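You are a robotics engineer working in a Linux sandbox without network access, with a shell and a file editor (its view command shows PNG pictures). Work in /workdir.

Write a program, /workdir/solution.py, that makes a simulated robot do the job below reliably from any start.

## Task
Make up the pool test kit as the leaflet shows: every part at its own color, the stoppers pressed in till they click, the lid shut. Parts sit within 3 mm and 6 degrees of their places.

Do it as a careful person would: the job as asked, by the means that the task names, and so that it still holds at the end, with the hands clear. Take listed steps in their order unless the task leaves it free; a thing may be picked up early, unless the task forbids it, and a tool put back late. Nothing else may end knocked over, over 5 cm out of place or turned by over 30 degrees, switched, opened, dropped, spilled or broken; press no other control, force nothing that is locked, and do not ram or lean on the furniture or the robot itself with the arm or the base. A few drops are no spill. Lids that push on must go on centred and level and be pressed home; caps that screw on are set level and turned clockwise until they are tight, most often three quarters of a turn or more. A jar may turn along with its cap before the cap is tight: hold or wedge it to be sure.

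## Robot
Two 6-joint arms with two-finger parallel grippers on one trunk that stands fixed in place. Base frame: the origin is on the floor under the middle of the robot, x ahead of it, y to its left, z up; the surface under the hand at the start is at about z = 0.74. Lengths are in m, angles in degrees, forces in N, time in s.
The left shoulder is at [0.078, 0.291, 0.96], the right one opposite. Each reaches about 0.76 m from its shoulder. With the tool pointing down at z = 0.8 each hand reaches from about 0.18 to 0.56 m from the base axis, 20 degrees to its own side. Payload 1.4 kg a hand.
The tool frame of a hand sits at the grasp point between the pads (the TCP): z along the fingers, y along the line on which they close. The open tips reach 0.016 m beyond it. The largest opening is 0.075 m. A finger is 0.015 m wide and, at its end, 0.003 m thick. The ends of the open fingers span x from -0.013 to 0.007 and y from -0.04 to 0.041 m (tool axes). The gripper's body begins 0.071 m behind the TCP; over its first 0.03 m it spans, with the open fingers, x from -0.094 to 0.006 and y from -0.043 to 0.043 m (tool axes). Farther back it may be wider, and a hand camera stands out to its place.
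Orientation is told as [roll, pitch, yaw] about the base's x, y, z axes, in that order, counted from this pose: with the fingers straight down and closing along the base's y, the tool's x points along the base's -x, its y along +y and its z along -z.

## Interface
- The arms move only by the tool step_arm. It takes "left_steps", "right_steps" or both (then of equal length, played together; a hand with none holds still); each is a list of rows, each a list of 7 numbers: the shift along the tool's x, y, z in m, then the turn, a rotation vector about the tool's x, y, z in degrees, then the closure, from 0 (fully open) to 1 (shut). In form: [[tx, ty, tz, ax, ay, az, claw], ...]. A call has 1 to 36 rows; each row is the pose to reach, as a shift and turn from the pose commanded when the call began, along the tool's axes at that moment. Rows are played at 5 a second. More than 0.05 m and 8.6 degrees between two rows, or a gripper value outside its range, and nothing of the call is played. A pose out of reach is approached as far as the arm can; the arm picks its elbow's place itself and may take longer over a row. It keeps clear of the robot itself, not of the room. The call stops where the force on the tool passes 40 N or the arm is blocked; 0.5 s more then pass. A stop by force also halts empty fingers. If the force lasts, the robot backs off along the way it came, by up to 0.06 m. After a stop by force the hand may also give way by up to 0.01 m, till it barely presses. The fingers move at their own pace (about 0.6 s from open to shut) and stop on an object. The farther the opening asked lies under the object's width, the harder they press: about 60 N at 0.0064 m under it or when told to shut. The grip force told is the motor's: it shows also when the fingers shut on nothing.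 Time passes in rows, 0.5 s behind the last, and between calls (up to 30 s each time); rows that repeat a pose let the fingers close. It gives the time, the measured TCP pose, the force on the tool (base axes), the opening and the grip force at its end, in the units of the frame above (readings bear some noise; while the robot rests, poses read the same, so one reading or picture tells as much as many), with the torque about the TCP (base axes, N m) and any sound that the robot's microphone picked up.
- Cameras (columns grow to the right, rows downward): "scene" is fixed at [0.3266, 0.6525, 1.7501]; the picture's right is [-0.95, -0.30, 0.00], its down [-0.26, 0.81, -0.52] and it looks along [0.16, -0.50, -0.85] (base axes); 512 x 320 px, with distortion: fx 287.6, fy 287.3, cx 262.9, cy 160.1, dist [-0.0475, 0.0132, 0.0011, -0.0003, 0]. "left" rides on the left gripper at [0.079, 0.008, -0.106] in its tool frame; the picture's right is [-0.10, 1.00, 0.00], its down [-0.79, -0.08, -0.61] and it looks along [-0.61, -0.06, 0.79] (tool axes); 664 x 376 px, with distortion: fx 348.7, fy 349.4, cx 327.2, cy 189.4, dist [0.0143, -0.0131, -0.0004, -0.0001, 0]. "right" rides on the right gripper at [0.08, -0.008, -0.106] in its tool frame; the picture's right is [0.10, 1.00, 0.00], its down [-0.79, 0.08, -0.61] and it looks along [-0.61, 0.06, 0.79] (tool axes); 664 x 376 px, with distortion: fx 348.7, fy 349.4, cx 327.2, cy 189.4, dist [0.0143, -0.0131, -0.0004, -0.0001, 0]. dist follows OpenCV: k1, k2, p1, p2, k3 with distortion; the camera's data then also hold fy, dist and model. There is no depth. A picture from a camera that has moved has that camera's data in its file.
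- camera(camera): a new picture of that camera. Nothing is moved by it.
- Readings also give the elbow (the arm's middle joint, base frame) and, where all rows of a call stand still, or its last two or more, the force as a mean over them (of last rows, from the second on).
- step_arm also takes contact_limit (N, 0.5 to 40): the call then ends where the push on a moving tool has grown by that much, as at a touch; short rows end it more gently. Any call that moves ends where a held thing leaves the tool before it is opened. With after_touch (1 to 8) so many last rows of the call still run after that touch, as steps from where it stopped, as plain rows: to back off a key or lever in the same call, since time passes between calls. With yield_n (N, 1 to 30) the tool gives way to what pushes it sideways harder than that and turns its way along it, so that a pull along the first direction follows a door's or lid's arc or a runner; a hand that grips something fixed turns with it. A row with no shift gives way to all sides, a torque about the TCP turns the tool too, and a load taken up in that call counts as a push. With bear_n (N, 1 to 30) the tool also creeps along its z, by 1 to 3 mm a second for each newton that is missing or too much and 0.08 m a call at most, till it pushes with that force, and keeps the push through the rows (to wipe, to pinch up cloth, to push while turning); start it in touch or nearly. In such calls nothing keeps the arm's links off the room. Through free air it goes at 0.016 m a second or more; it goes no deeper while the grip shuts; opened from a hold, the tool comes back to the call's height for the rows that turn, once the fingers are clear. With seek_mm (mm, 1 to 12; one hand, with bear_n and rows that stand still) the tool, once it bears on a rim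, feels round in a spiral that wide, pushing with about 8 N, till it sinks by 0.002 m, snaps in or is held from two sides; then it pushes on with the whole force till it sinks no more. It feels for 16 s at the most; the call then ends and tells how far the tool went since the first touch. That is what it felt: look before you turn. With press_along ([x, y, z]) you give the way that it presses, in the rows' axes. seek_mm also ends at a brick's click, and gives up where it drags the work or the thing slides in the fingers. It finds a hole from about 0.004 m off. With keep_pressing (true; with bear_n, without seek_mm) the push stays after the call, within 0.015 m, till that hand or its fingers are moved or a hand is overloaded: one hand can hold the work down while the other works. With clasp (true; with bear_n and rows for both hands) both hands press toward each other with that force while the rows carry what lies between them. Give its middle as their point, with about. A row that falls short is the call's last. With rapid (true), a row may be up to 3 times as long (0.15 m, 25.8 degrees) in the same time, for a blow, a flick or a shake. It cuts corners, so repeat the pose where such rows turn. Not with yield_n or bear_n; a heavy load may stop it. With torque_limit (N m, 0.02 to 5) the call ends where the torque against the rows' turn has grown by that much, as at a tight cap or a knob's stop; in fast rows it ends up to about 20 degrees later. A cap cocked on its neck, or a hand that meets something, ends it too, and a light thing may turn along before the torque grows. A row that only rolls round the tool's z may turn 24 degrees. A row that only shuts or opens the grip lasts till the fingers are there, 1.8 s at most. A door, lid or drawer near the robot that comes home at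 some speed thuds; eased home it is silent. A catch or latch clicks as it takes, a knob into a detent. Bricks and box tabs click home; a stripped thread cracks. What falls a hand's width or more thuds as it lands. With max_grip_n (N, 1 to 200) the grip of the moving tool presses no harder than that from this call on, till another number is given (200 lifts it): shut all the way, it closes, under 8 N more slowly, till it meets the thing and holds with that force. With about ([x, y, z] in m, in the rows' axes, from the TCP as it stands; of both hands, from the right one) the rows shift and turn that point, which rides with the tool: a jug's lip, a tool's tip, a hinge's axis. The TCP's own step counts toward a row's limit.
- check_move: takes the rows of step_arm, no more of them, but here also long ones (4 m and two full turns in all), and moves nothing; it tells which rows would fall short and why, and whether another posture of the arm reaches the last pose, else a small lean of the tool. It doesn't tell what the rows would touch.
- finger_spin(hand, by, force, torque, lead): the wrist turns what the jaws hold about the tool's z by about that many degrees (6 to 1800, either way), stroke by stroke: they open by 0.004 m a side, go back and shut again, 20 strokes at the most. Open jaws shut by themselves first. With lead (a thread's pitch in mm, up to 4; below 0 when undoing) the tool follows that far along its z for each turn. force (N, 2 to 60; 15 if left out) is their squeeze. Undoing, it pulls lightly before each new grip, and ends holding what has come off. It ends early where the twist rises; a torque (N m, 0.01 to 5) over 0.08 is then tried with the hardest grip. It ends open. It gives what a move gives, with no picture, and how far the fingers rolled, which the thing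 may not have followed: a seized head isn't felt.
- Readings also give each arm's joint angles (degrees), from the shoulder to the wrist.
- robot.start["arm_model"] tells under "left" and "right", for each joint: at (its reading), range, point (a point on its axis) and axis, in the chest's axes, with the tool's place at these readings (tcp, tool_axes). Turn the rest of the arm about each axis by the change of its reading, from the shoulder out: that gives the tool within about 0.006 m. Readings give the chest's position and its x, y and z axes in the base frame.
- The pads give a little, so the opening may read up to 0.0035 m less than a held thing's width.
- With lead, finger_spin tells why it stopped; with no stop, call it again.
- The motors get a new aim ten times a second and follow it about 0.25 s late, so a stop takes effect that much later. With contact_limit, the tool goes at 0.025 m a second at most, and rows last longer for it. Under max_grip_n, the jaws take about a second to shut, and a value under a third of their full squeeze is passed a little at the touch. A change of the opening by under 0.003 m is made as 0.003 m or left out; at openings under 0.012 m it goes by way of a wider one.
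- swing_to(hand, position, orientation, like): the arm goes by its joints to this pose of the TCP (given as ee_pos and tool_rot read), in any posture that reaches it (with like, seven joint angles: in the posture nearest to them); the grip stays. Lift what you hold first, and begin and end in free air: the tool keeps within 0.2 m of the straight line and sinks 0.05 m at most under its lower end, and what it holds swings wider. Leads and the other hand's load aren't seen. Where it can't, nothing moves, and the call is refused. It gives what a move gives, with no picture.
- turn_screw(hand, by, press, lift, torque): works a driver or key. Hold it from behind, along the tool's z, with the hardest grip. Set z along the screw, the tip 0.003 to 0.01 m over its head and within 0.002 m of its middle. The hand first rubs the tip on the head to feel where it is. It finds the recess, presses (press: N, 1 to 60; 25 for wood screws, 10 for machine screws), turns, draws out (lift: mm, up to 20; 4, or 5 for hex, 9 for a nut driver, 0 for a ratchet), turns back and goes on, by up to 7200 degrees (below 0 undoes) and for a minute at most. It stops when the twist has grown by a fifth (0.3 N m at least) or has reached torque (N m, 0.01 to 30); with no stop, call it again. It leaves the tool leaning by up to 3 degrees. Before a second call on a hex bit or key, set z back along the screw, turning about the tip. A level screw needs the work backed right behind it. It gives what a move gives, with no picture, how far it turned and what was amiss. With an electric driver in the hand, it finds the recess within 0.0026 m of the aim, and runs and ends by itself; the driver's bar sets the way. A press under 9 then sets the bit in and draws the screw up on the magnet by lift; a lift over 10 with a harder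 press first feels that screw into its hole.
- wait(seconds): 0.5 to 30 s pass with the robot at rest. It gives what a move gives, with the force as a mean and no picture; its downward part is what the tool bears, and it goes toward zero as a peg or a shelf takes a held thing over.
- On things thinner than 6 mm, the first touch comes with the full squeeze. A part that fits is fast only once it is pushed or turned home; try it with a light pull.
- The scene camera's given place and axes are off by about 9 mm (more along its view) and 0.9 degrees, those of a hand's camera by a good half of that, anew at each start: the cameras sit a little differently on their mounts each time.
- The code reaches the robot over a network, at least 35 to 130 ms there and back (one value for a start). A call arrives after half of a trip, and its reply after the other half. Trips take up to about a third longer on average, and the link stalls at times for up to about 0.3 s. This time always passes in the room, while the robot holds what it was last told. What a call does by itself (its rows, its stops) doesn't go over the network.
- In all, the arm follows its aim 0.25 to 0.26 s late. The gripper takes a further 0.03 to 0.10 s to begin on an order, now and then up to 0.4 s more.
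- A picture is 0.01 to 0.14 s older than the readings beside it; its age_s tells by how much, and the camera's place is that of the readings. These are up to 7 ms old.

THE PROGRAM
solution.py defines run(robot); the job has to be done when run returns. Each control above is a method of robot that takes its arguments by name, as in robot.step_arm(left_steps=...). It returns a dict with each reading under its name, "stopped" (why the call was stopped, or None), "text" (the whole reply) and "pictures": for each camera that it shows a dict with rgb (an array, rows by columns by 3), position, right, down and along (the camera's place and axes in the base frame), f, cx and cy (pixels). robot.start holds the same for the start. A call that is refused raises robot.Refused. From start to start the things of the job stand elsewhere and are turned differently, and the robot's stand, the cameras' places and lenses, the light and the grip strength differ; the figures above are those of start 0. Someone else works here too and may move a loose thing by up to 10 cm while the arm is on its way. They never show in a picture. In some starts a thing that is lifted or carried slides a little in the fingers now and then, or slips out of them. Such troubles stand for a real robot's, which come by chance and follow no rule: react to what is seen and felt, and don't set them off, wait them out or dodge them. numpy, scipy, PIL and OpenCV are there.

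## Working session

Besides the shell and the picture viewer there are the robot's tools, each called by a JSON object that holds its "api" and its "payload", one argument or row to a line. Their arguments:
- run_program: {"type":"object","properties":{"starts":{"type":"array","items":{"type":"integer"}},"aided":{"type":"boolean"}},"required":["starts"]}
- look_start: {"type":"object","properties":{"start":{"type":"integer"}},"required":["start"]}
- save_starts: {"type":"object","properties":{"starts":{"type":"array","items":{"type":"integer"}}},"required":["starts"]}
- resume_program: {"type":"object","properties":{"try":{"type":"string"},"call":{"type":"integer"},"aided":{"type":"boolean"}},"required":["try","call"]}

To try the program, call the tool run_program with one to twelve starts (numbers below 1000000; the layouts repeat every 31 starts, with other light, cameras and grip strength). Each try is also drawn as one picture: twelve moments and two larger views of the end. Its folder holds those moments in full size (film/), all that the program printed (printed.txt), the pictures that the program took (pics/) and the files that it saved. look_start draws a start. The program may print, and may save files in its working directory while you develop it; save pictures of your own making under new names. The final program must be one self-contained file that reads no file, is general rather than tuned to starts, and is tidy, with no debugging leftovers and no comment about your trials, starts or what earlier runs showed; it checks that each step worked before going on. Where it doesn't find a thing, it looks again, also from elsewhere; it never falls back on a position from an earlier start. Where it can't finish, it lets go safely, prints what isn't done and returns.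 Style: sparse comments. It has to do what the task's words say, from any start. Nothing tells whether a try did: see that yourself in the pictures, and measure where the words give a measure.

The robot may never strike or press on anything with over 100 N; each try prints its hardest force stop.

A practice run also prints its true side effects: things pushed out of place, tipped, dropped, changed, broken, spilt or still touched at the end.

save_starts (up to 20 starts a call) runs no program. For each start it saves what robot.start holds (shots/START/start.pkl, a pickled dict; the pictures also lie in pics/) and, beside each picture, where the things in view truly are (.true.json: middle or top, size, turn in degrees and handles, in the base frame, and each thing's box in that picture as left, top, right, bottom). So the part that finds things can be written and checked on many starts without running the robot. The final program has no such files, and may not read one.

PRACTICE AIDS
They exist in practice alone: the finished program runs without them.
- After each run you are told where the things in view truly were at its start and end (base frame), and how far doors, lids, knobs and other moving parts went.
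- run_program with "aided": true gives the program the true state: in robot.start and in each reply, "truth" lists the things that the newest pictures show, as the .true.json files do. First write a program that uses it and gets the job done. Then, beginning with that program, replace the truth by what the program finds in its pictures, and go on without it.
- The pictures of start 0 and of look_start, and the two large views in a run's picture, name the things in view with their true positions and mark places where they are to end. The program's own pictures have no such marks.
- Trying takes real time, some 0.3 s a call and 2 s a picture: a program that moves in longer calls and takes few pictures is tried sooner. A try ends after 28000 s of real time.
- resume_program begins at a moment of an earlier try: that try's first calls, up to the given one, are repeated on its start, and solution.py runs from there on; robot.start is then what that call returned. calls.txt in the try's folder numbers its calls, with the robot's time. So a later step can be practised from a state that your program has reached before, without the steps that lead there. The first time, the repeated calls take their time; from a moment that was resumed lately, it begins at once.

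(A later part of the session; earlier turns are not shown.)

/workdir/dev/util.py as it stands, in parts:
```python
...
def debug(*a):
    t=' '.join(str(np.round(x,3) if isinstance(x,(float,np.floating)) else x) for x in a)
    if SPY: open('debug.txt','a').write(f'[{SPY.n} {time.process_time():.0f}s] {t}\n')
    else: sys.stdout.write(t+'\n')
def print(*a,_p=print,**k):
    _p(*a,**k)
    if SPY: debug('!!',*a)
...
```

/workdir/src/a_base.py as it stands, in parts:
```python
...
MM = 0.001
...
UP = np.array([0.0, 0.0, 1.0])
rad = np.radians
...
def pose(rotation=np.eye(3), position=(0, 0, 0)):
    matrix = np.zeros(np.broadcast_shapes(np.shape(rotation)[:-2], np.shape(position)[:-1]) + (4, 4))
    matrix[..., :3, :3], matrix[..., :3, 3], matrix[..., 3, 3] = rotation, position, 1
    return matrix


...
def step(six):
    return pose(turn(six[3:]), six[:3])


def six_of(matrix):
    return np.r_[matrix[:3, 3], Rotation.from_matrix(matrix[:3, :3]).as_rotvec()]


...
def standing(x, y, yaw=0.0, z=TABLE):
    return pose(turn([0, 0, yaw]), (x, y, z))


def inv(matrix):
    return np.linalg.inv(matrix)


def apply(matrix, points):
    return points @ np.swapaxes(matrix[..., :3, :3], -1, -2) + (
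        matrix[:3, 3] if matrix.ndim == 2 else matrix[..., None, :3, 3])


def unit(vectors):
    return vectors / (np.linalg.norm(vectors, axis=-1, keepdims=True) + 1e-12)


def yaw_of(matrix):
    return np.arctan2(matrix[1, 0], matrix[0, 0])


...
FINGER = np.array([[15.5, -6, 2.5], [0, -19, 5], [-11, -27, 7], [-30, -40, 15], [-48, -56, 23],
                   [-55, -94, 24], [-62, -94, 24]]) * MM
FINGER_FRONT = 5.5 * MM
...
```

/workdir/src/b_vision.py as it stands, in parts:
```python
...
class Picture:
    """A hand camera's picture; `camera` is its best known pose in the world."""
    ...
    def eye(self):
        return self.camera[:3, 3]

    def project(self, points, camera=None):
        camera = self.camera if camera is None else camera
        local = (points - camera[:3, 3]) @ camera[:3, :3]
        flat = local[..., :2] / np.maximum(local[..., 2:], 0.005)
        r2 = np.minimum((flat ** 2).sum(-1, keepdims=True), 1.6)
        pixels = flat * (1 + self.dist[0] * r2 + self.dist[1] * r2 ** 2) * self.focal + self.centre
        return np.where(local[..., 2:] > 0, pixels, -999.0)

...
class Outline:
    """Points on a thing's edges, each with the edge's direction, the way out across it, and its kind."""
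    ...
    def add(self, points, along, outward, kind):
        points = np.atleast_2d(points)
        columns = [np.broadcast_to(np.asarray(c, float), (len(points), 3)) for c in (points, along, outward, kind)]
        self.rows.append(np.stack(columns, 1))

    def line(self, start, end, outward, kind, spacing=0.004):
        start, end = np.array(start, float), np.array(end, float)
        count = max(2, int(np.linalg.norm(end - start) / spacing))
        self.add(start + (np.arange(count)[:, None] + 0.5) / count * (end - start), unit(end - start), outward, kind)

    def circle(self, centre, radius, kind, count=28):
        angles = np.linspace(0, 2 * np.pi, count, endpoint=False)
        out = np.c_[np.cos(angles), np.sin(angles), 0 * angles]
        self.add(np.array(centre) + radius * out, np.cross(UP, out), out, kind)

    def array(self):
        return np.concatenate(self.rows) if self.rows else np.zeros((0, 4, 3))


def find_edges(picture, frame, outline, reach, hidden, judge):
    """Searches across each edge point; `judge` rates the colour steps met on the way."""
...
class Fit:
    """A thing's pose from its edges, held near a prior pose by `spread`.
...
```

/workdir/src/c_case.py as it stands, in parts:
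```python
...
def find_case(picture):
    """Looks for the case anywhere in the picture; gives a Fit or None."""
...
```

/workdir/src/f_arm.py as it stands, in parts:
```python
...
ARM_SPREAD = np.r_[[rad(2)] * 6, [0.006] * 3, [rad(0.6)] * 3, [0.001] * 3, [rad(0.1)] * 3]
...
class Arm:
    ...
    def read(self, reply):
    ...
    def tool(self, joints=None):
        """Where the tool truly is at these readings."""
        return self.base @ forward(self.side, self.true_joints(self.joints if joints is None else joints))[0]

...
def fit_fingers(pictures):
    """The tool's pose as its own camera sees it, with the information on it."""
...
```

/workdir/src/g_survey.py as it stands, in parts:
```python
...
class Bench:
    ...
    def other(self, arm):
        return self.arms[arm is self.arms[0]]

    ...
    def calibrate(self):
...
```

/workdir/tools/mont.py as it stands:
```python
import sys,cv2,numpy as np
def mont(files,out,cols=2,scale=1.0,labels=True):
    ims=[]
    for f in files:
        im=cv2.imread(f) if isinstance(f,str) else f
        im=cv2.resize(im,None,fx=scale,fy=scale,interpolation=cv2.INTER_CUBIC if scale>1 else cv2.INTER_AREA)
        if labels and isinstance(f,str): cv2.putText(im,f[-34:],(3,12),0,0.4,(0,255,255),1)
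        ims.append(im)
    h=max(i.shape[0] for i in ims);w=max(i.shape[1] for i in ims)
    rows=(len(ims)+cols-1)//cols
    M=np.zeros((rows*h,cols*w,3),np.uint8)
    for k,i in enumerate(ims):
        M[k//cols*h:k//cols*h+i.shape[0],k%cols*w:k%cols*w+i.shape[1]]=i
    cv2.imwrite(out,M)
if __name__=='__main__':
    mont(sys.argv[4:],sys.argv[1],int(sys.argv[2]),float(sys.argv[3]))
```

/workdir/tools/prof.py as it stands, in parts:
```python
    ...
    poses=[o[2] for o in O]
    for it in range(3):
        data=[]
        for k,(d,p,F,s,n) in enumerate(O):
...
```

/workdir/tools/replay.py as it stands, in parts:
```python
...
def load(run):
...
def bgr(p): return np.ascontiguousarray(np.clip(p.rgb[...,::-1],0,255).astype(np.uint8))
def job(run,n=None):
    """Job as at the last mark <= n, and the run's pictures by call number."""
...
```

View /workdir/v/m.png

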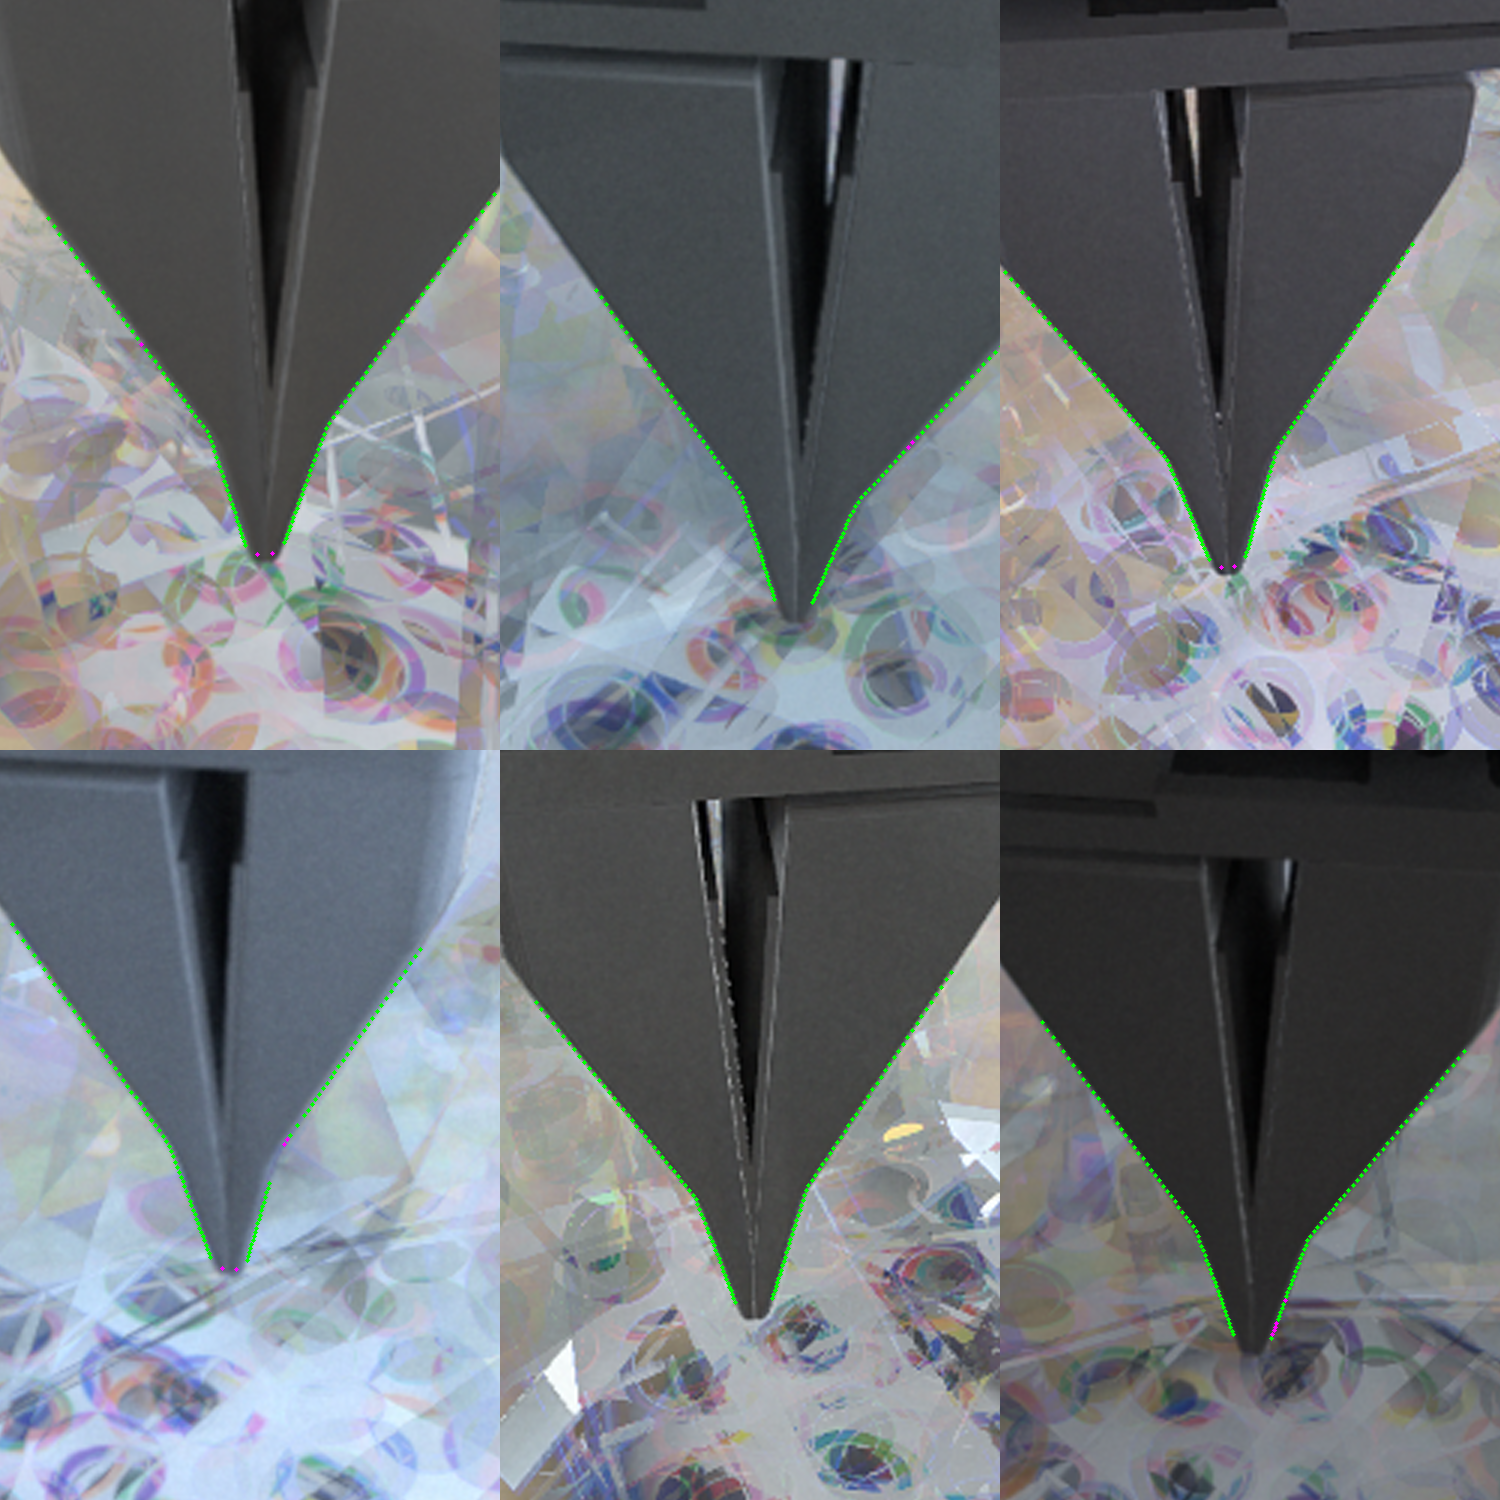

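```bash
cd /workdir/tools; grep -h " cost " ../runs/0[2-5]*/debug.txt | awk '{printf "%s ",$4}'; echo; cat > g3.py <<'EOF'
from replay import *
import sys
def sightings_of(run):
    L=pickle.load(open(f'/workdir/runs/{run}/log.pkl','rb'))
    b=Bench(types.SimpleNamespace(start=L['start']))
    last=int([l for l in open(f'/workdir/runs/{run}/debug.txt') if ' cost ' in l][0][1:].split()[0])
    sights=[];fingers={};allp=[]
    for a in b.arms:
        ps=[]
        for e in L['log']:
            if e['h']==a.name:
                a.read(e['r']);d=dict(e['pic']);d['rgb']=cv2.imdecode(d['rgb'],1);p=Picture(d,a);p.n=e['n'];allp.append(p)
                if e['n']<=last: ps.append(p)
        for p in ps[-8:]:
            f=find_case(p)
            if f:
                sights.append((p,inv(f.pose)@p.camera,f.information))
                if b.case is None: b.case=standing(*f.pose[:2,3],yaw_of(f.pose))
        fingers[a],fit=fit_fingers(ps)
    return b,sights,fingers,allp,L
if __name__=='__main__':
  for run in sys.argv[1:]:
    b,sights,fingers,allp,L=sightings_of(run)
    case,res=calibrate(b.arms,sights,b.case,fingers)
    print(run,res.cost,res.nfev,res.status,res.optimality)
    f=res.fun;n=len(res.x)
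    print(f[:10]);print(f[10:28]);print(f[28:46])
    print(f[46:46+48].reshape(8,6));print(f[94:97]);print(f[97:145].reshape(8,6));print(f[145:])
EOF
python3 g3.py 051_start17
```

```text
32.365 49.271 57.39 37.439 49.154 52.803 57.05 46.536 42.698 56.232 40.09 58.981 42.583 33.332 46.947 62.387 33.391 42.546 44.967 38.847 42.372 43.1 41.392 34.48 49.979 62.035 42.859 32.493 114.539 40.634 38.715 
051_start17 115.07546054452386 16 2 0.1025926941997568
[-0.1   0.23 -0.01 -1.17  0.16 -0.76  1.95 -1.68 -1.32 -2.51]
[ 1.31 -0.2   0.14  1.98 -0.42  1.2   0.4   0.28  0.25  0.51 -1.27 -0.05  0.12 -0.56 -0.    0.07  0.1   0.06]
[ 1.54 -0.29 -0.16 -1.22 -0.19  0.39  0.7   1.53  0.12 -0.04  1.46 -0.44 -0.12  0.55 -0.1  -0.11 -0.18  0.07]
[[-0.26  0.25 -0.   -0.34 -0.31 -0.4 ]
 [-0.95 -0.29  0.03  0.93 -0.69  0.58]
 [ 0.31  1.27  0.14 -0.1   0.61  0.75]
 [ 0.06 -0.32  0.06  0.68  1.47 -1.22]
 [ 2.69  0.15  0.28 -0.67  2.44 -1.49]
 [-1.09  0.8   0.78  0.72 -1.06 -0.43]
 [-1.2  -0.62 -0.44  0.41 -1.1   0.34]
 [ 0.6  -0.43 -0.18  0.24 -0.62  1.81]]
[-7.51 -0.48  0.86]
[[-0.88  0.18 -0.57  0.18  0.53  0.55]
 [-2.59 -0.42 -0.4   0.31 -0.51 -0.1 ]
 [-1.82  1.11 -1.38  0.04 -1.06 -1.  ]
 [-1.63  0.67  0.57 -1.3  -1.68 -0.29]
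 [ 0.42  0.98  0.85 -1.06  0.1  -0.08]
 [ 2.17 -0.87  0.55 -0.37  2.9  -0.42]
 [ 1.23 -1.16  0.49  1.2   1.58  0.4 ]
 [ 1.34 -1.2   0.79  0.67  1.34  1.11]]
[-14.76   1.6    5.61]
```

```bash
cd /workdir/tools; cat > g4.py <<'EOF'
from replay import *
import glob,copy
data=[]
for f in sorted(glob.glob('/workdir/runs/0[35]*/log.pkl')):
    run=f.split('/')[-2]
    L=pickle.load(open(f,'rb'))
    if len(L['log'])<100 or L['log'][0]['n']>20: continue
    b=Bench(types.SimpleNamespace(start=L['start']))
    for a,err in zip(b.arms,L['errors']):
        a.base,a.sag,a.zeros,a.lens=err[:4]
        groups={}
        for e in L['log']:
            if e['h']==a.name and e['r'][a.name+'_grip_force']<10 or e['h']==a.name and e['r'][a.name+'_finger_gap']<.001:
                groups.setdefault(round(e['r'][a.name+'_finger_gap']*1000),[]).append(e)
        bl=[]
        for g,es in groups.items():
            if len(es)<2: continue
            ps=[]
            for e in es[:12]:
                a.read(e['r']);d=dict(e['pic']);d['rgb']=cv2.imdecode(d['rgb'],1);ps.append(Picture(d,a))
            bl.append(dict(gap=np.mean([p.gap for p in ps]),n=len(ps),rgb=np.percentile([p.rgb for p in ps],75,axis=0).astype(np.uint8),d={k:v for k,v in d.items() if k!='rgb'}))
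        d=L['start']['pictures'][a.name]
        bl.append(dict(gap=L['start'][a.name+'_finger_gap'],n=1,rgb=np.array(d['rgb']),d={k:v for k,v in d.items() if k!='rgb'}))
        data.append(dict(run=run,arm=a.name,lens=a.lens,given=a.given_lens,blends=bl))
        print(run,a.name,[(round(x['gap']*1e3,1),x['n']) for x in bl])
pickle.dump(data,open('/workdir/v/fingers.pkl','wb'))
out=[]
for D in data[-6:-4]:
    for x in D['blends']: out.append(np.ascontiguousarray(x['rgb'][::-1,::-1,::-1]))
mont(out[:8],'/workdir/v/m.png',2)
EOF
rm -f ../v/m.png; python3 g4.py | tail -12
```

```text
050_start5 left [(np.float64(0.0), 12), (np.float64(50.2), 12), (np.float64(36.1), 8), (75.1, 1)]
050_start5 right [(np.float64(0.0), 12), (np.float64(59.6), 4), (np.float64(45.9), 6), (np.float64(37.1), 2), (np.float64(49.3), 2), (np.float64(50.0), 2), (np.float64(52.0), 2), (np.float64(32.0), 2), (np.float64(48.1), 4), (75.1, 1)]
051_start15 left [(np.float64(0.0), 12), (np.float64(50.0), 12), (np.float64(36.1), 7), (np.float64(0.8), 12), (75.0, 1)]
051_start15 right [(np.float64(0.0), 12), (np.float64(59.8), 4), (np.float64(45.9), 5), (np.float64(50.0), 4), (np.float64(39.2), 2), (np.float64(48.6), 2), (np.float64(52.2), 2), (np.float64(32.0), 2), (np.float64(48.2), 4), (75.0, 1)]
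051_start16 left [(np.float64(0.0), 12), (np.float64(50.1), 12), (np.float64(36.0), 8), (np.float64(51.7), 2), (75.0, 1)]
051_start16 right [(np.float64(0.0), 12), (np.float64(60.4), 2), (np.float64(50.2), 4), (np.float64(36.6), 3), (np.float64(48.6), 2), (np.float64(52.0), 3), (np.float64(28.0), 4), (np.float64(13.9), 2), (np.float64(48.2), 4), (75.0, 1)]
051_start17 left [(np.float64(0.0), 12), (np.float64(50.1), 12), (np.float64(36.0), 6), (np.float64(45.0), 2), (np.float64(75.0), 3), (np.float64(51.0), 2), (75.0, 1)]
051_start17 right [(np.float64(0.0), 12), (np.float64(50.0), 12), (np.float64(60.0), 4), (np.float64(45.9), 2), (np.float64(39.0), 2), (np.float64(48.6), 2), (np.float64(74.4), 3), (np.float64(27.9), 4), (np.float64(13.8), 2), (np.float64(48.0), 6), (75.0, 1)]
051_start18 left [(np.float64(0.0), 12), (np.float64(50.0), 12), (np.float64(36.0), 8), (np.float64(52.2), 2), (np.float64(48.5), 2), (75.0, 1)]
051_start18 right [(np.float64(0.0), 12), (np.float64(60.0), 2), (np.float64(39.5), 2), (np.float64(38.6), 2), (np.float64(48.6), 2), (np.float64(49.6), 2), (np.float64(52.4), 2), (np.float64(27.8), 4), (np.float64(14.1), 2), (np.float64(48.1), 4), (75.0, 1)]
051_start19 left [(np.float64(0.0), 12), (np.float64(50.0), 12), (np.float64(36.0), 7), (np.float64(60.2), 2), (np.float64(73.8), 4), (75.0, 1)]
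051_start19 right [(np.float64(0.0), 12), (np.float64(49.7), 4), (np.float64(36.4), 3), (np.float64(49.0), 4), (75.0, 1)]
```

View /workdir/v/m.png

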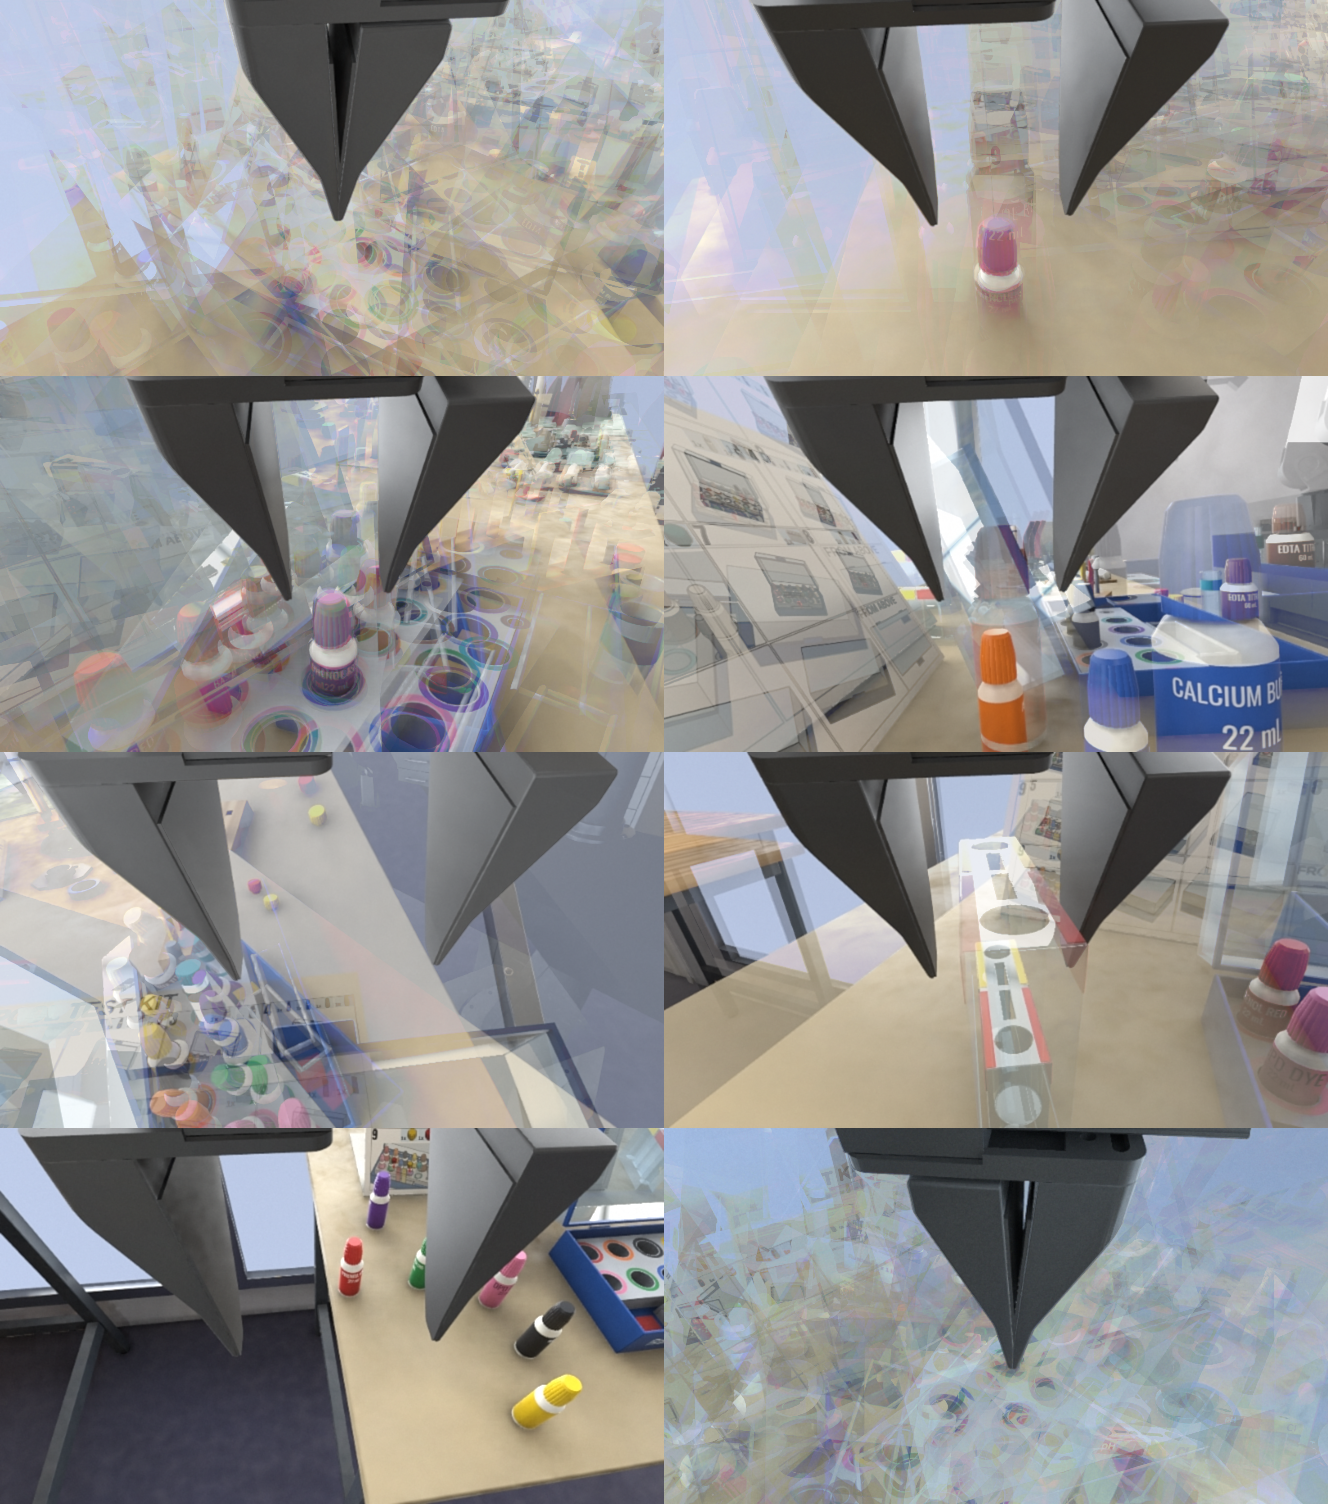

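```bash
cd /workdir/tools; cat > g5.py <<'EOF'
from replay import *
from scipy.sparse import lil_matrix
data=pickle.load(open('/workdir/v/fingers.pkl','rb'))
def pic(x,lens):
    p=Picture.__new__(Picture);d=x['d'];p.rgb=np.ascontiguousarray(x['rgb']);p.focal=np.array([d['f'],d['fy']]);p.centre=np.array([d['cx'],d['cy']]);p.dist=np.array(d['dist'],float);p.size=np.array(p.rgb.shape[1::-1])
    p.camera=lens;p.arm=types.SimpleNamespace(balance=np.ones(3,np.float32));p.gap=x['gap'];p.hand=np.zeros(p.rgb.shape[:2],np.uint8);return p
# shape: (x,z,t) tip, knee, top ; tipz
def corners(s): return np.array([[5.5,s[0],14],[5.5+s[1],s[2],s[3]],[5.5+s[4],s[5],-44]])*MM, s[6]*MM
def outline(s,gap):
    c,tip=corners(s);o=Outline();tag=[]
    for sign in(1,-1):
        k=(c+[0,gap/2,0])*[1,sign,1]
        for i in(0,1):
            a,b=k[i],k[i+1];u=unit(b-a);o.line(a+.0015*u,b-.0015*u,(0,sign,0),(.7,.7,.7),.002);tag+=[(sign,i)]*len(o.rows[-1])
        o.add((FINGER_FRONT,sign*(gap/2+.0012),tip),(0,1,0),UP,(.7,.7,.7));tag.append((sign,2))
    return o.array(),np.array(tag)
s0=np.array([2.6,0,7,-11,0,21,17.])
if __name__=='__main__':
  lenses=[D['lens'] for D in data]
  for rnd in range(2):
    obs=[]
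    for k,D in enumerate(data):
        for x in D['blends']:
            if not(x['gap']<.0005 and x['n']>=8 or x['gap']>.044 and x['n']>=4): continue
            p=pic(x,lenses[k]);o,tag=outline(s0,p.gap)
            f=Fit(p,np.eye(4),ARM_SPREAD[6:12],lambda _:o,known_step,p.hand,(15,7,3,2,1.5))
            o2=o.copy();o2[:,3,0]+=np.arange(len(o))*1e-6
            for sel,reach in((tag[:,1]<2,2),(tag[:,1]==2,6)):
                e,px,nm,_=find_edges(p,f.pose,o2[sel],reach,p.hand,known_step)
                idx=np.round((e[:,3,0]-.7)/1e-6).astype(int)
                obs.append((k,p,idx,px,nm))
    N=len(data);count=[len(outline(s0,0)[0])]
    def pts(s,gap):
        c,tip=corners(s);c0,_=corners(s0);o,tag=outline(s0,gap);P=o[:,0].copy()
        for i in(0,1):
            m=tag[:,1]==i;u=(P[m,2]-c0[i,2])/(c0[i+1,2]-c0[i,2]);q=c[i]+u[:,None]*(c[i+1]-c[i]);q[:,1]=(q[:,1]+gap/2)*tag[m,0];P[m]=q
        P[tag[:,1]==2,2]=tip;return P,tag
    def res(x,parts=False):
        s=x[:7];y=x[7:].reshape(N,7);r=[];cache={}
        ls=[D['given']@step(y[k,:6]*1e-3) for k,D in enumerate(data)]
        for k,p,idx,px,nm in obs:
            g=p.gap;P,tag=cache.setdefault(0,pts(s,0.)) if 0 not in cache else cache[0];P=P+np.c_[0*tag[:,0],tag[:,0]*g/2,0*tag[:,0]]
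            r.append((((p.project(P[idx],ls[k])-px)*nm).sum(1)+y[k,6])/np.where(tag[idx,1]==2,.4,.6))
        if parts: return r,ls
        for k,D in enumerate(data):
            r.append(np.r_[y[k,:3]/6,(six_of(inv(D['lens'])@ls[k])[3:])/rad(.25),y[k,6]/.3])
        return np.concatenate(r)
    x0=np.r_[s0,np.concatenate([np.r_[six_of(inv(D['given'])@l)*1e3,0] for D,l in zip(data,lenses)])]
    sp=lil_matrix((len(res(x0)),len(x0)));i=0
    for k,p,idx,px,nm in obs: sp[i:i+len(idx),:7]=1;sp[i:i+len(idx),7+7*k:14+7*k]=1;i+=len(idx)
    for k in range(N): sp[i:i+7,7+7*k:14+7*k]=1;i+=7
    from scipy.optimize._numdiff import approx_derivative,group_columns
    gr=group_columns(sp);jac=lambda x:approx_derivative(res,x,abs_step=1e-4,sparsity=(sp,gr)).toarray()
    R=least_squares(res,x0,jac=jac,loss='soft_l1',max_nfev=15)
    r,lenses=res(R.x,True);s0=R.x[:7];print('shape',s0,'rms',np.sqrt(np.mean(np.concatenate(r)**2)),np.median(abs(np.concatenate(r))))
  y=R.x[7:].reshape(N,7);print('mean offset',y.mean(0),'sd',y.std(0))
  T=np.array([0,0,.008]);E=[]
  for D,l in zip(data,lenses):
    E.append((apply(D['lens']@inv(l),T)-T)*1e3);print(D['run'],D['arm'],E[-1],end=' | ' if D['arm']=='left' else '\n')
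  print(np.mean(E,0),np.std(E,0))
  pickle.dump((s0,lenses),open('/workdir/v/lenses.pkl','wb'))
EOF
time python3 g5.py
```

```text
shape [  1.49   2.23   6.07 -18.27   2.    17.07  11.17] rms 0.6607722946991375 0.40760548393303786
shape [  0.55   0.54   6.27 -18.92   0.75  16.63   8.17] rms 0.513230371113969 0.22388776523458864
mean offset [-0.73  3.81 -0.98 -4.1   1.1  -1.62 -0.02] sd [3.42 2.77 6.1  6.33 7.48 5.32 0.24]
031_start13 left [3.17 0.77 0.3 ] | 031_start13 right [ 3.59 -0.17  1.94]
031_start3 left [ 3.18  0.36 -0.35] | 031_start3 right [ 3.37  0.11 -0.1 ]
031_start9 left [ 3.99  0.15 -0.31] | 031_start9 right [ 2.82 -0.79  1.3 ]
034_start0 left [3.61 0.54 2.71] | 034_start0 right [ 4.41 -0.75 -0.51]
034_start11 left [ 3.91  0.42 -0.09] | 034_start11 right [ 3.11 -0.32  0.45]
034_start12 left [3.5  0.91 0.37] | 034_start12 right [ 3.34 -0.32  1.27]
034_start14 left [4.   0.11 1.69] | 034_start14 right [ 3.59 -0.43  2.77]
034_start9 left [ 3.7   0.24 -0.33] | 034_start9 right [ 3.01 -0.81  0.69]
035_start1 left [3.64 0.06 1.62] | 035_start1 right [ 3.62 -0.51  1.27]
035_start11 left [ 4.14  0.4  -0.23] | 035_start11 right [ 3.38 -0.34  0.46]
035_start2 left [ 3.84  0.13 -0.75] | 035_start2 right [ 3.7  -0.53  2.87]
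035_start7 left [3.31 0.94 1.37] | 035_start7 right [ 3.64 -0.13  0.7 ]
050_start10 left [3.4  0.53 2.39] | 050_start10 right [ 3.25 -0.74  1.13]
050_start4 left [ 4.21  0.28 -1.92] | 050_start4 right [ 3.66 -0.37  0.3 ]
050_start5 left [ 4.57  0.16 -1.29] | 050_start5 right [ 3.22 -0.42 -1.77]
051_start15 left [3.3  0.57 2.26] | 051_start15 right [ 3.42 -0.07  1.59]
051_start16 left [3.61 0.29 1.97] | 051_start16 right [ 3.18 -0.6   3.71]
051_start17 left [ 3.81  0.78 -2.06] | 051_start17 right [ 3.38 -0.19 -5.43]
051_start18 left [3.36 0.53 0.16] | 051_start18 right [ 3.91 -0.56 -0.44]
051_start19 left [3.66 0.31 1.91] | 051_start19 right [ 3.78 -0.41  1.26]
[3.58 0.   0.57] [0.37 0.49 1.65]
real	0m23.745s
user	0m29.874s
sys	0m0.467s
```

```bash
cd /workdir/tools; rm -f ../v/m.png; cat > g6.py <<'EOF'
from replay import *
import re
out=[]
for run in ('051_start16','051_start15','051_start18','050_start4'):
    lines=open(f'/workdir/runs/{run}/debug.txt').read().split('\n')
    j,pics,L=job(run,300)
    for name in('teal stopper','red stopper'):
        i=[k for k,l in enumerate(lines) if f'] {name} ' in l][-1]
        l=[l for l in lines[i:] if '  side ' in l][0];n=int(l[1:].split()[0]);p=pics[n];print(run,lines[i],l)
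        e=[e for e in L['log'] if e['n']==n][0];a=j.other(p.arm);a.read(e['r']);t=a.tool()
        Z=6;im=cv2.resize(bgr(p),None,fx=Z,fy=Z,interpolation=cv2.INTER_CUBIC)
        s=np.sign(apply(inv(t),p.eye)[1])
        P=np.array([(x,s*(a.gap/2+th),z) for z,far,th in FINGER[:4] for x in(far,FINGER_FRONT)])
        U=p.project(apply(t,P))
        for u in U: cv2.circle(im,tuple((Z*u+Z/2).astype(int)),3,(0,0,255),-1)
        c=(Z*U[:4].mean(0)).astype(int);im=cv2.copyMakeBorder(im,300,300,300,300,0)
        out.append(im[c[1]+100:c[1]+500,c[0]+100:c[0]+500][::-1,::-1].copy())
mont(out,'/workdir/v/m.png',4)
EOF
python3 g6.py | cut -c1-200
```

```text
051_start16 [427 125s] teal stopper right tilt 15.0 0.026 lid False open 0.05 [444 127s]  side 0.697 23 -0.252 [ 0.03 -0.38  0.6  -0.92  4.1   0.  ]
051_start16 [644 296s] red stopper right tilt 15.0 0.024 lid False open 0.048 [661 298s]  side 0.6 12 -0.148 [-0.6  -0.09  1.56  0.77  2.79 -0.  ]
051_start15 [412 116s] teal stopper right tilt 25.0 0.026 lid False open 0.05 [430 118s]  side 0.793 23 -0.164 [-1.6  -0.05  1.12 -1.05  7.86  0.  ]
051_start15 [568 144s] red stopper right tilt 15.0 0.024 lid False open 0.048 [586 145s]  side 0.824 14 -0.165 [-1.1  -0.12  1.64  1.25 20.75 -0.01]
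051_start18 [404 120s] teal stopper right tilt 15.0 0.026 lid False open 0.05 [421 122s]  side 0.806 25 -0.113 [-1.67 -0.06  1.23 -1.16 13.53  0.01]
051_start18 [606 238s] red stopper left tilt 20.0 0.024 lid False open 0.048 [624 240s]  side 0.542 13 -0.078 [ -4.59   0.04   0.44   1.37 129.39  -0.08]
050_start4 [456 104s] teal stopper right tilt 15.0 0.026 lid False open 0.05 [473 105s]  side 0.806 29 -0.008 [-2.57  0.37 -2.36 -0.39  9.71  0.  ]
050_start4 [618 134s] red stopper right tilt 25.0 0.024 lid False open 0.048 [635 136s]  side 0.769 20 -0.03 [ 1.12 -0.01 -3.76 -3.21  0.85  0.  ]
```

View /workdir/v/m.png

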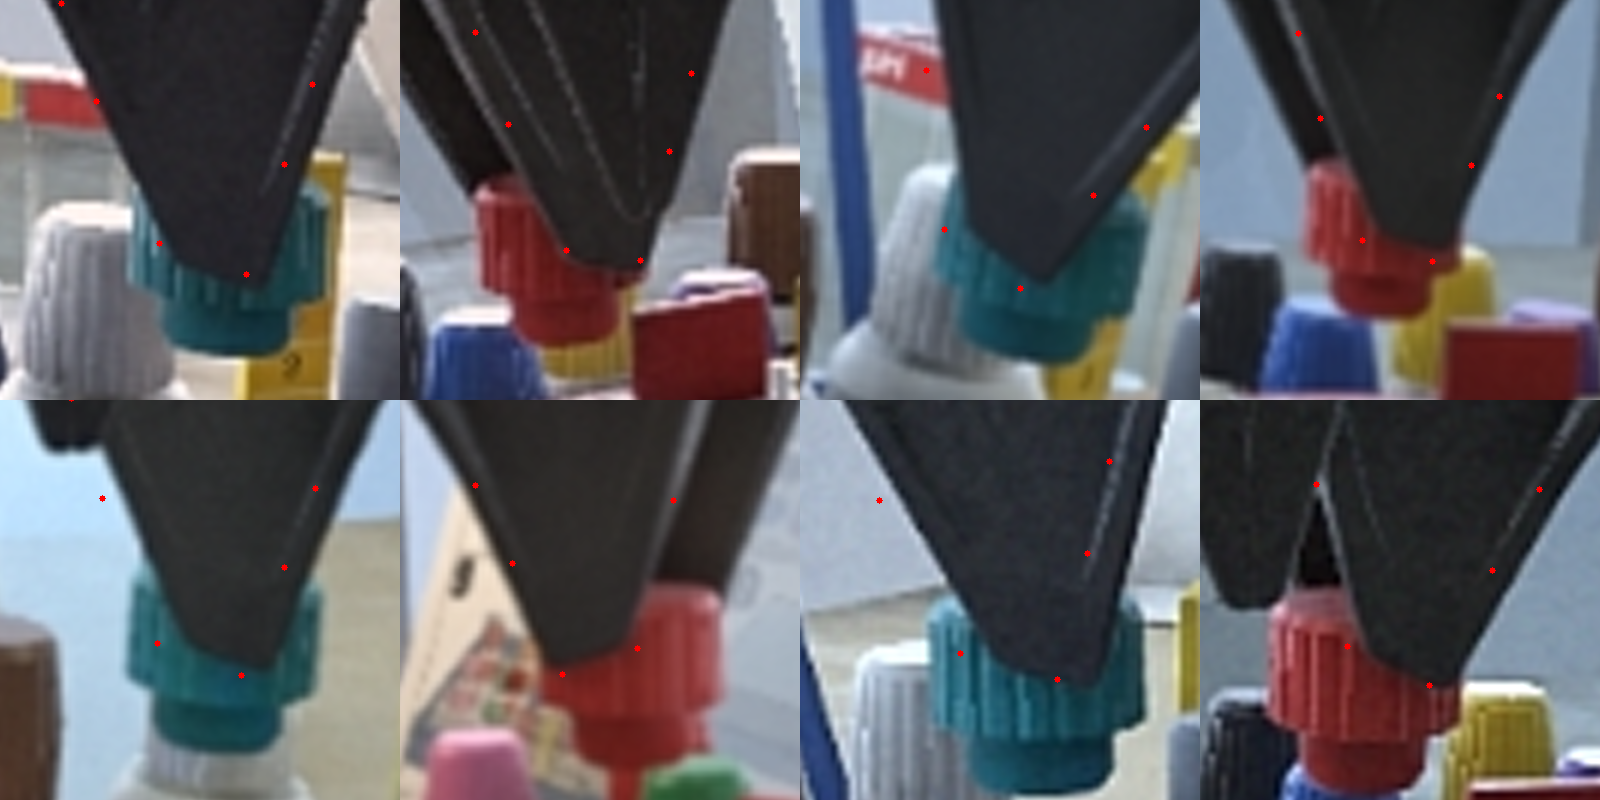

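```bash
cd /workdir/tools; rm -f ../v/m.png; cat > g7.py <<'EOF'
from g5 import *
s0,lenses=pickle.load(open('/workdir/v/lenses.pkl','rb'));out=[]
for k in(-5,-6,-8):
    D=data[k]
    for x in D['blends'][:2]:
        p=pic(x,lenses[k]);o,tag=outline(s0,p.gap);Z=5
        im=cv2.resize(bgr(p),None,fx=Z,fy=Z,interpolation=cv2.INTER_CUBIC);im=np.clip(im*1.5,0,255).astype(np.uint8)
        U=p.project(o[:,0])
        for u in U: cv2.circle(im,tuple((Z*u+Z/2).astype(int)),2,(0,0,255),-1)
        c=(Z*U[-1]).astype(int);im=cv2.copyMakeBorder(im,800,800,800,800,0)
        out.append(im[c[1]+720:c[1]+1450,c[0]+600:c[0]+1040][::-1,::-1].copy())
mont(out,'/workdir/v/m.png',3)
EOF
python3 g7.py | cut -c1-200
```

```text
(no output)
```

View /workdir/v/m.png

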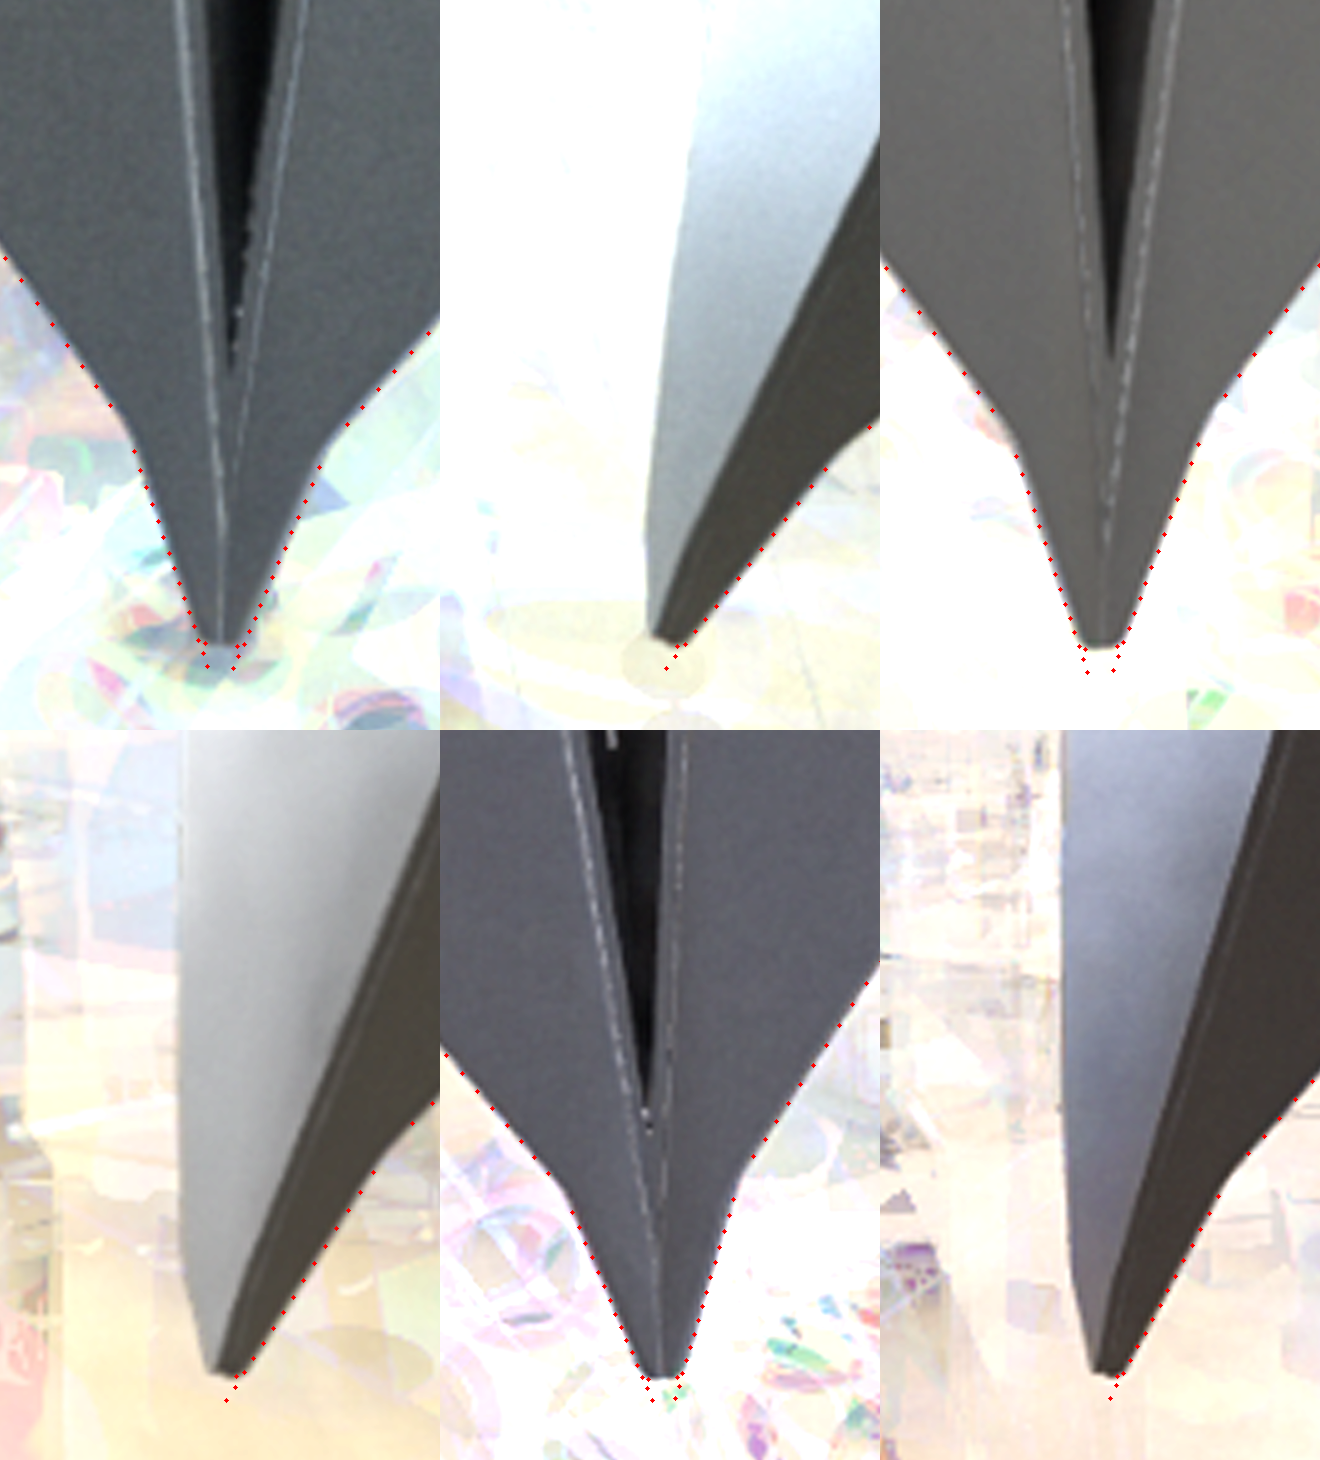

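```bash
cd /workdir/tools; python3 - <<'EOF'
s=open('g5.py').read()
s=s.replace("or x['gap']>.044 and x['n']>=4): continue","or x['gap']>.012 and x['n']>=3 or x['gap']>.07): continue")
s=s.replace("def corners(s): return np.array([[5.5,s[0],14],[5.5+s[1],s[2],s[3]],[5.5+s[4],s[5],-44]])*MM, s[6]*MM","def corners(s): return np.array([[7,s[0],15.5],[7+s[1],s[2],s[3]],[7+s[4],s[5],-40]])*MM, 16*MM")
s=s.replace("o.add((FINGER_FRONT,","o.add((.007,").replace("s0=np.array([2.6,0,7,-11,0,21,17.])","s0=np.array([1.6,0,6.3,-11,0,18,0.])")
s=s.replace("g=p.gap;P,tag","g=p.gap if p.gap>.001 else s[6]*MM;P,tag").replace("range(2):\n    obs","range(3):\n    obs")
s=s.replace("  y=R.x[7:]","""  for lo,hi in((0,1),(10,20),(20,33),(33,42),(42,55),(55,65),(65,80)):
    m=[np.median(q) for q,o in zip(r,obs) if lo<=o[1].gap*1e3<hi and len(q)>20];print(lo,hi,len(m),np.median(m)*.6,np.std(m)*.6)
  y=R.x[7:]""").replace("print(D['run'],D['arm'],E[-1],end=' | ' if D['arm']=='left' else '\\n')","pass")
open('g5.py','w').write(s)
EOF
time python3 g5.py
```

```text
shape [  2.87   0.31   7.52 -11.66   0.52  19.25  -2.22] rms 0.5346263296306407 0.18907683243334902
shape [  2.91   0.28   7.52 -11.3    0.53  19.36  -2.17] rms 0.47693290423108653 0.1714040841222032
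shape [  2.9    0.29   7.5  -11.28   0.54  19.35  -2.17] rms 0.4636379452543754 0.16888212016105647
0 1 40 0.0022096392296982043 0.03897150658231234
10 20 0 nan nan
20 33 10 0.01758315820923424 0.0736347427539303
33 42 31 -0.049755998607146405 0.1034237239345728
42 55 59 0.02953373188818159 0.10966340224938091
55 65 15 0.07921989264672372 0.16022174574526785
65 80 45 -0.014029319377117488 0.07885009127950479
mean offset [-0.78 -1.72 -0.63 -3.78  1.23 -1.84  0.  ] sd [3.57 2.89 6.22 6.14 7.81 5.45 0.18]
[-0.6   0.03 -3.12] [0.37 0.18 1.71]
numpy/_core/fromnumeric.py:3860: RuntimeWarning: Mean of empty slice.
  return _methods._mean(a, axis=axis, dtype=dtype,
numpy/_core/_methods.py:144: RuntimeWarning: invalid value encountered in scalar divide
  ret = ret.dtype.type(ret / rcount)
numpy/_core/_methods.py:222: RuntimeWarning: Degrees of freedom <= 0 for slice
  ret = _var(a, axis=axis, dtype=dtype, out=out, ddof=ddof,
numpy/_core/_methods.py:180: RuntimeWarning: invalid value encountered in divide
  arrmean = um.true_divide(arrmean, div, out=arrmean,
numpy/_core/_methods.py:214: RuntimeWarning: invalid value encountered in scalar divide
  ret = ret.dtype.type(ret / rcount)

real	0m41.200s
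user	0m52.210s
sys	0m0.667s
```

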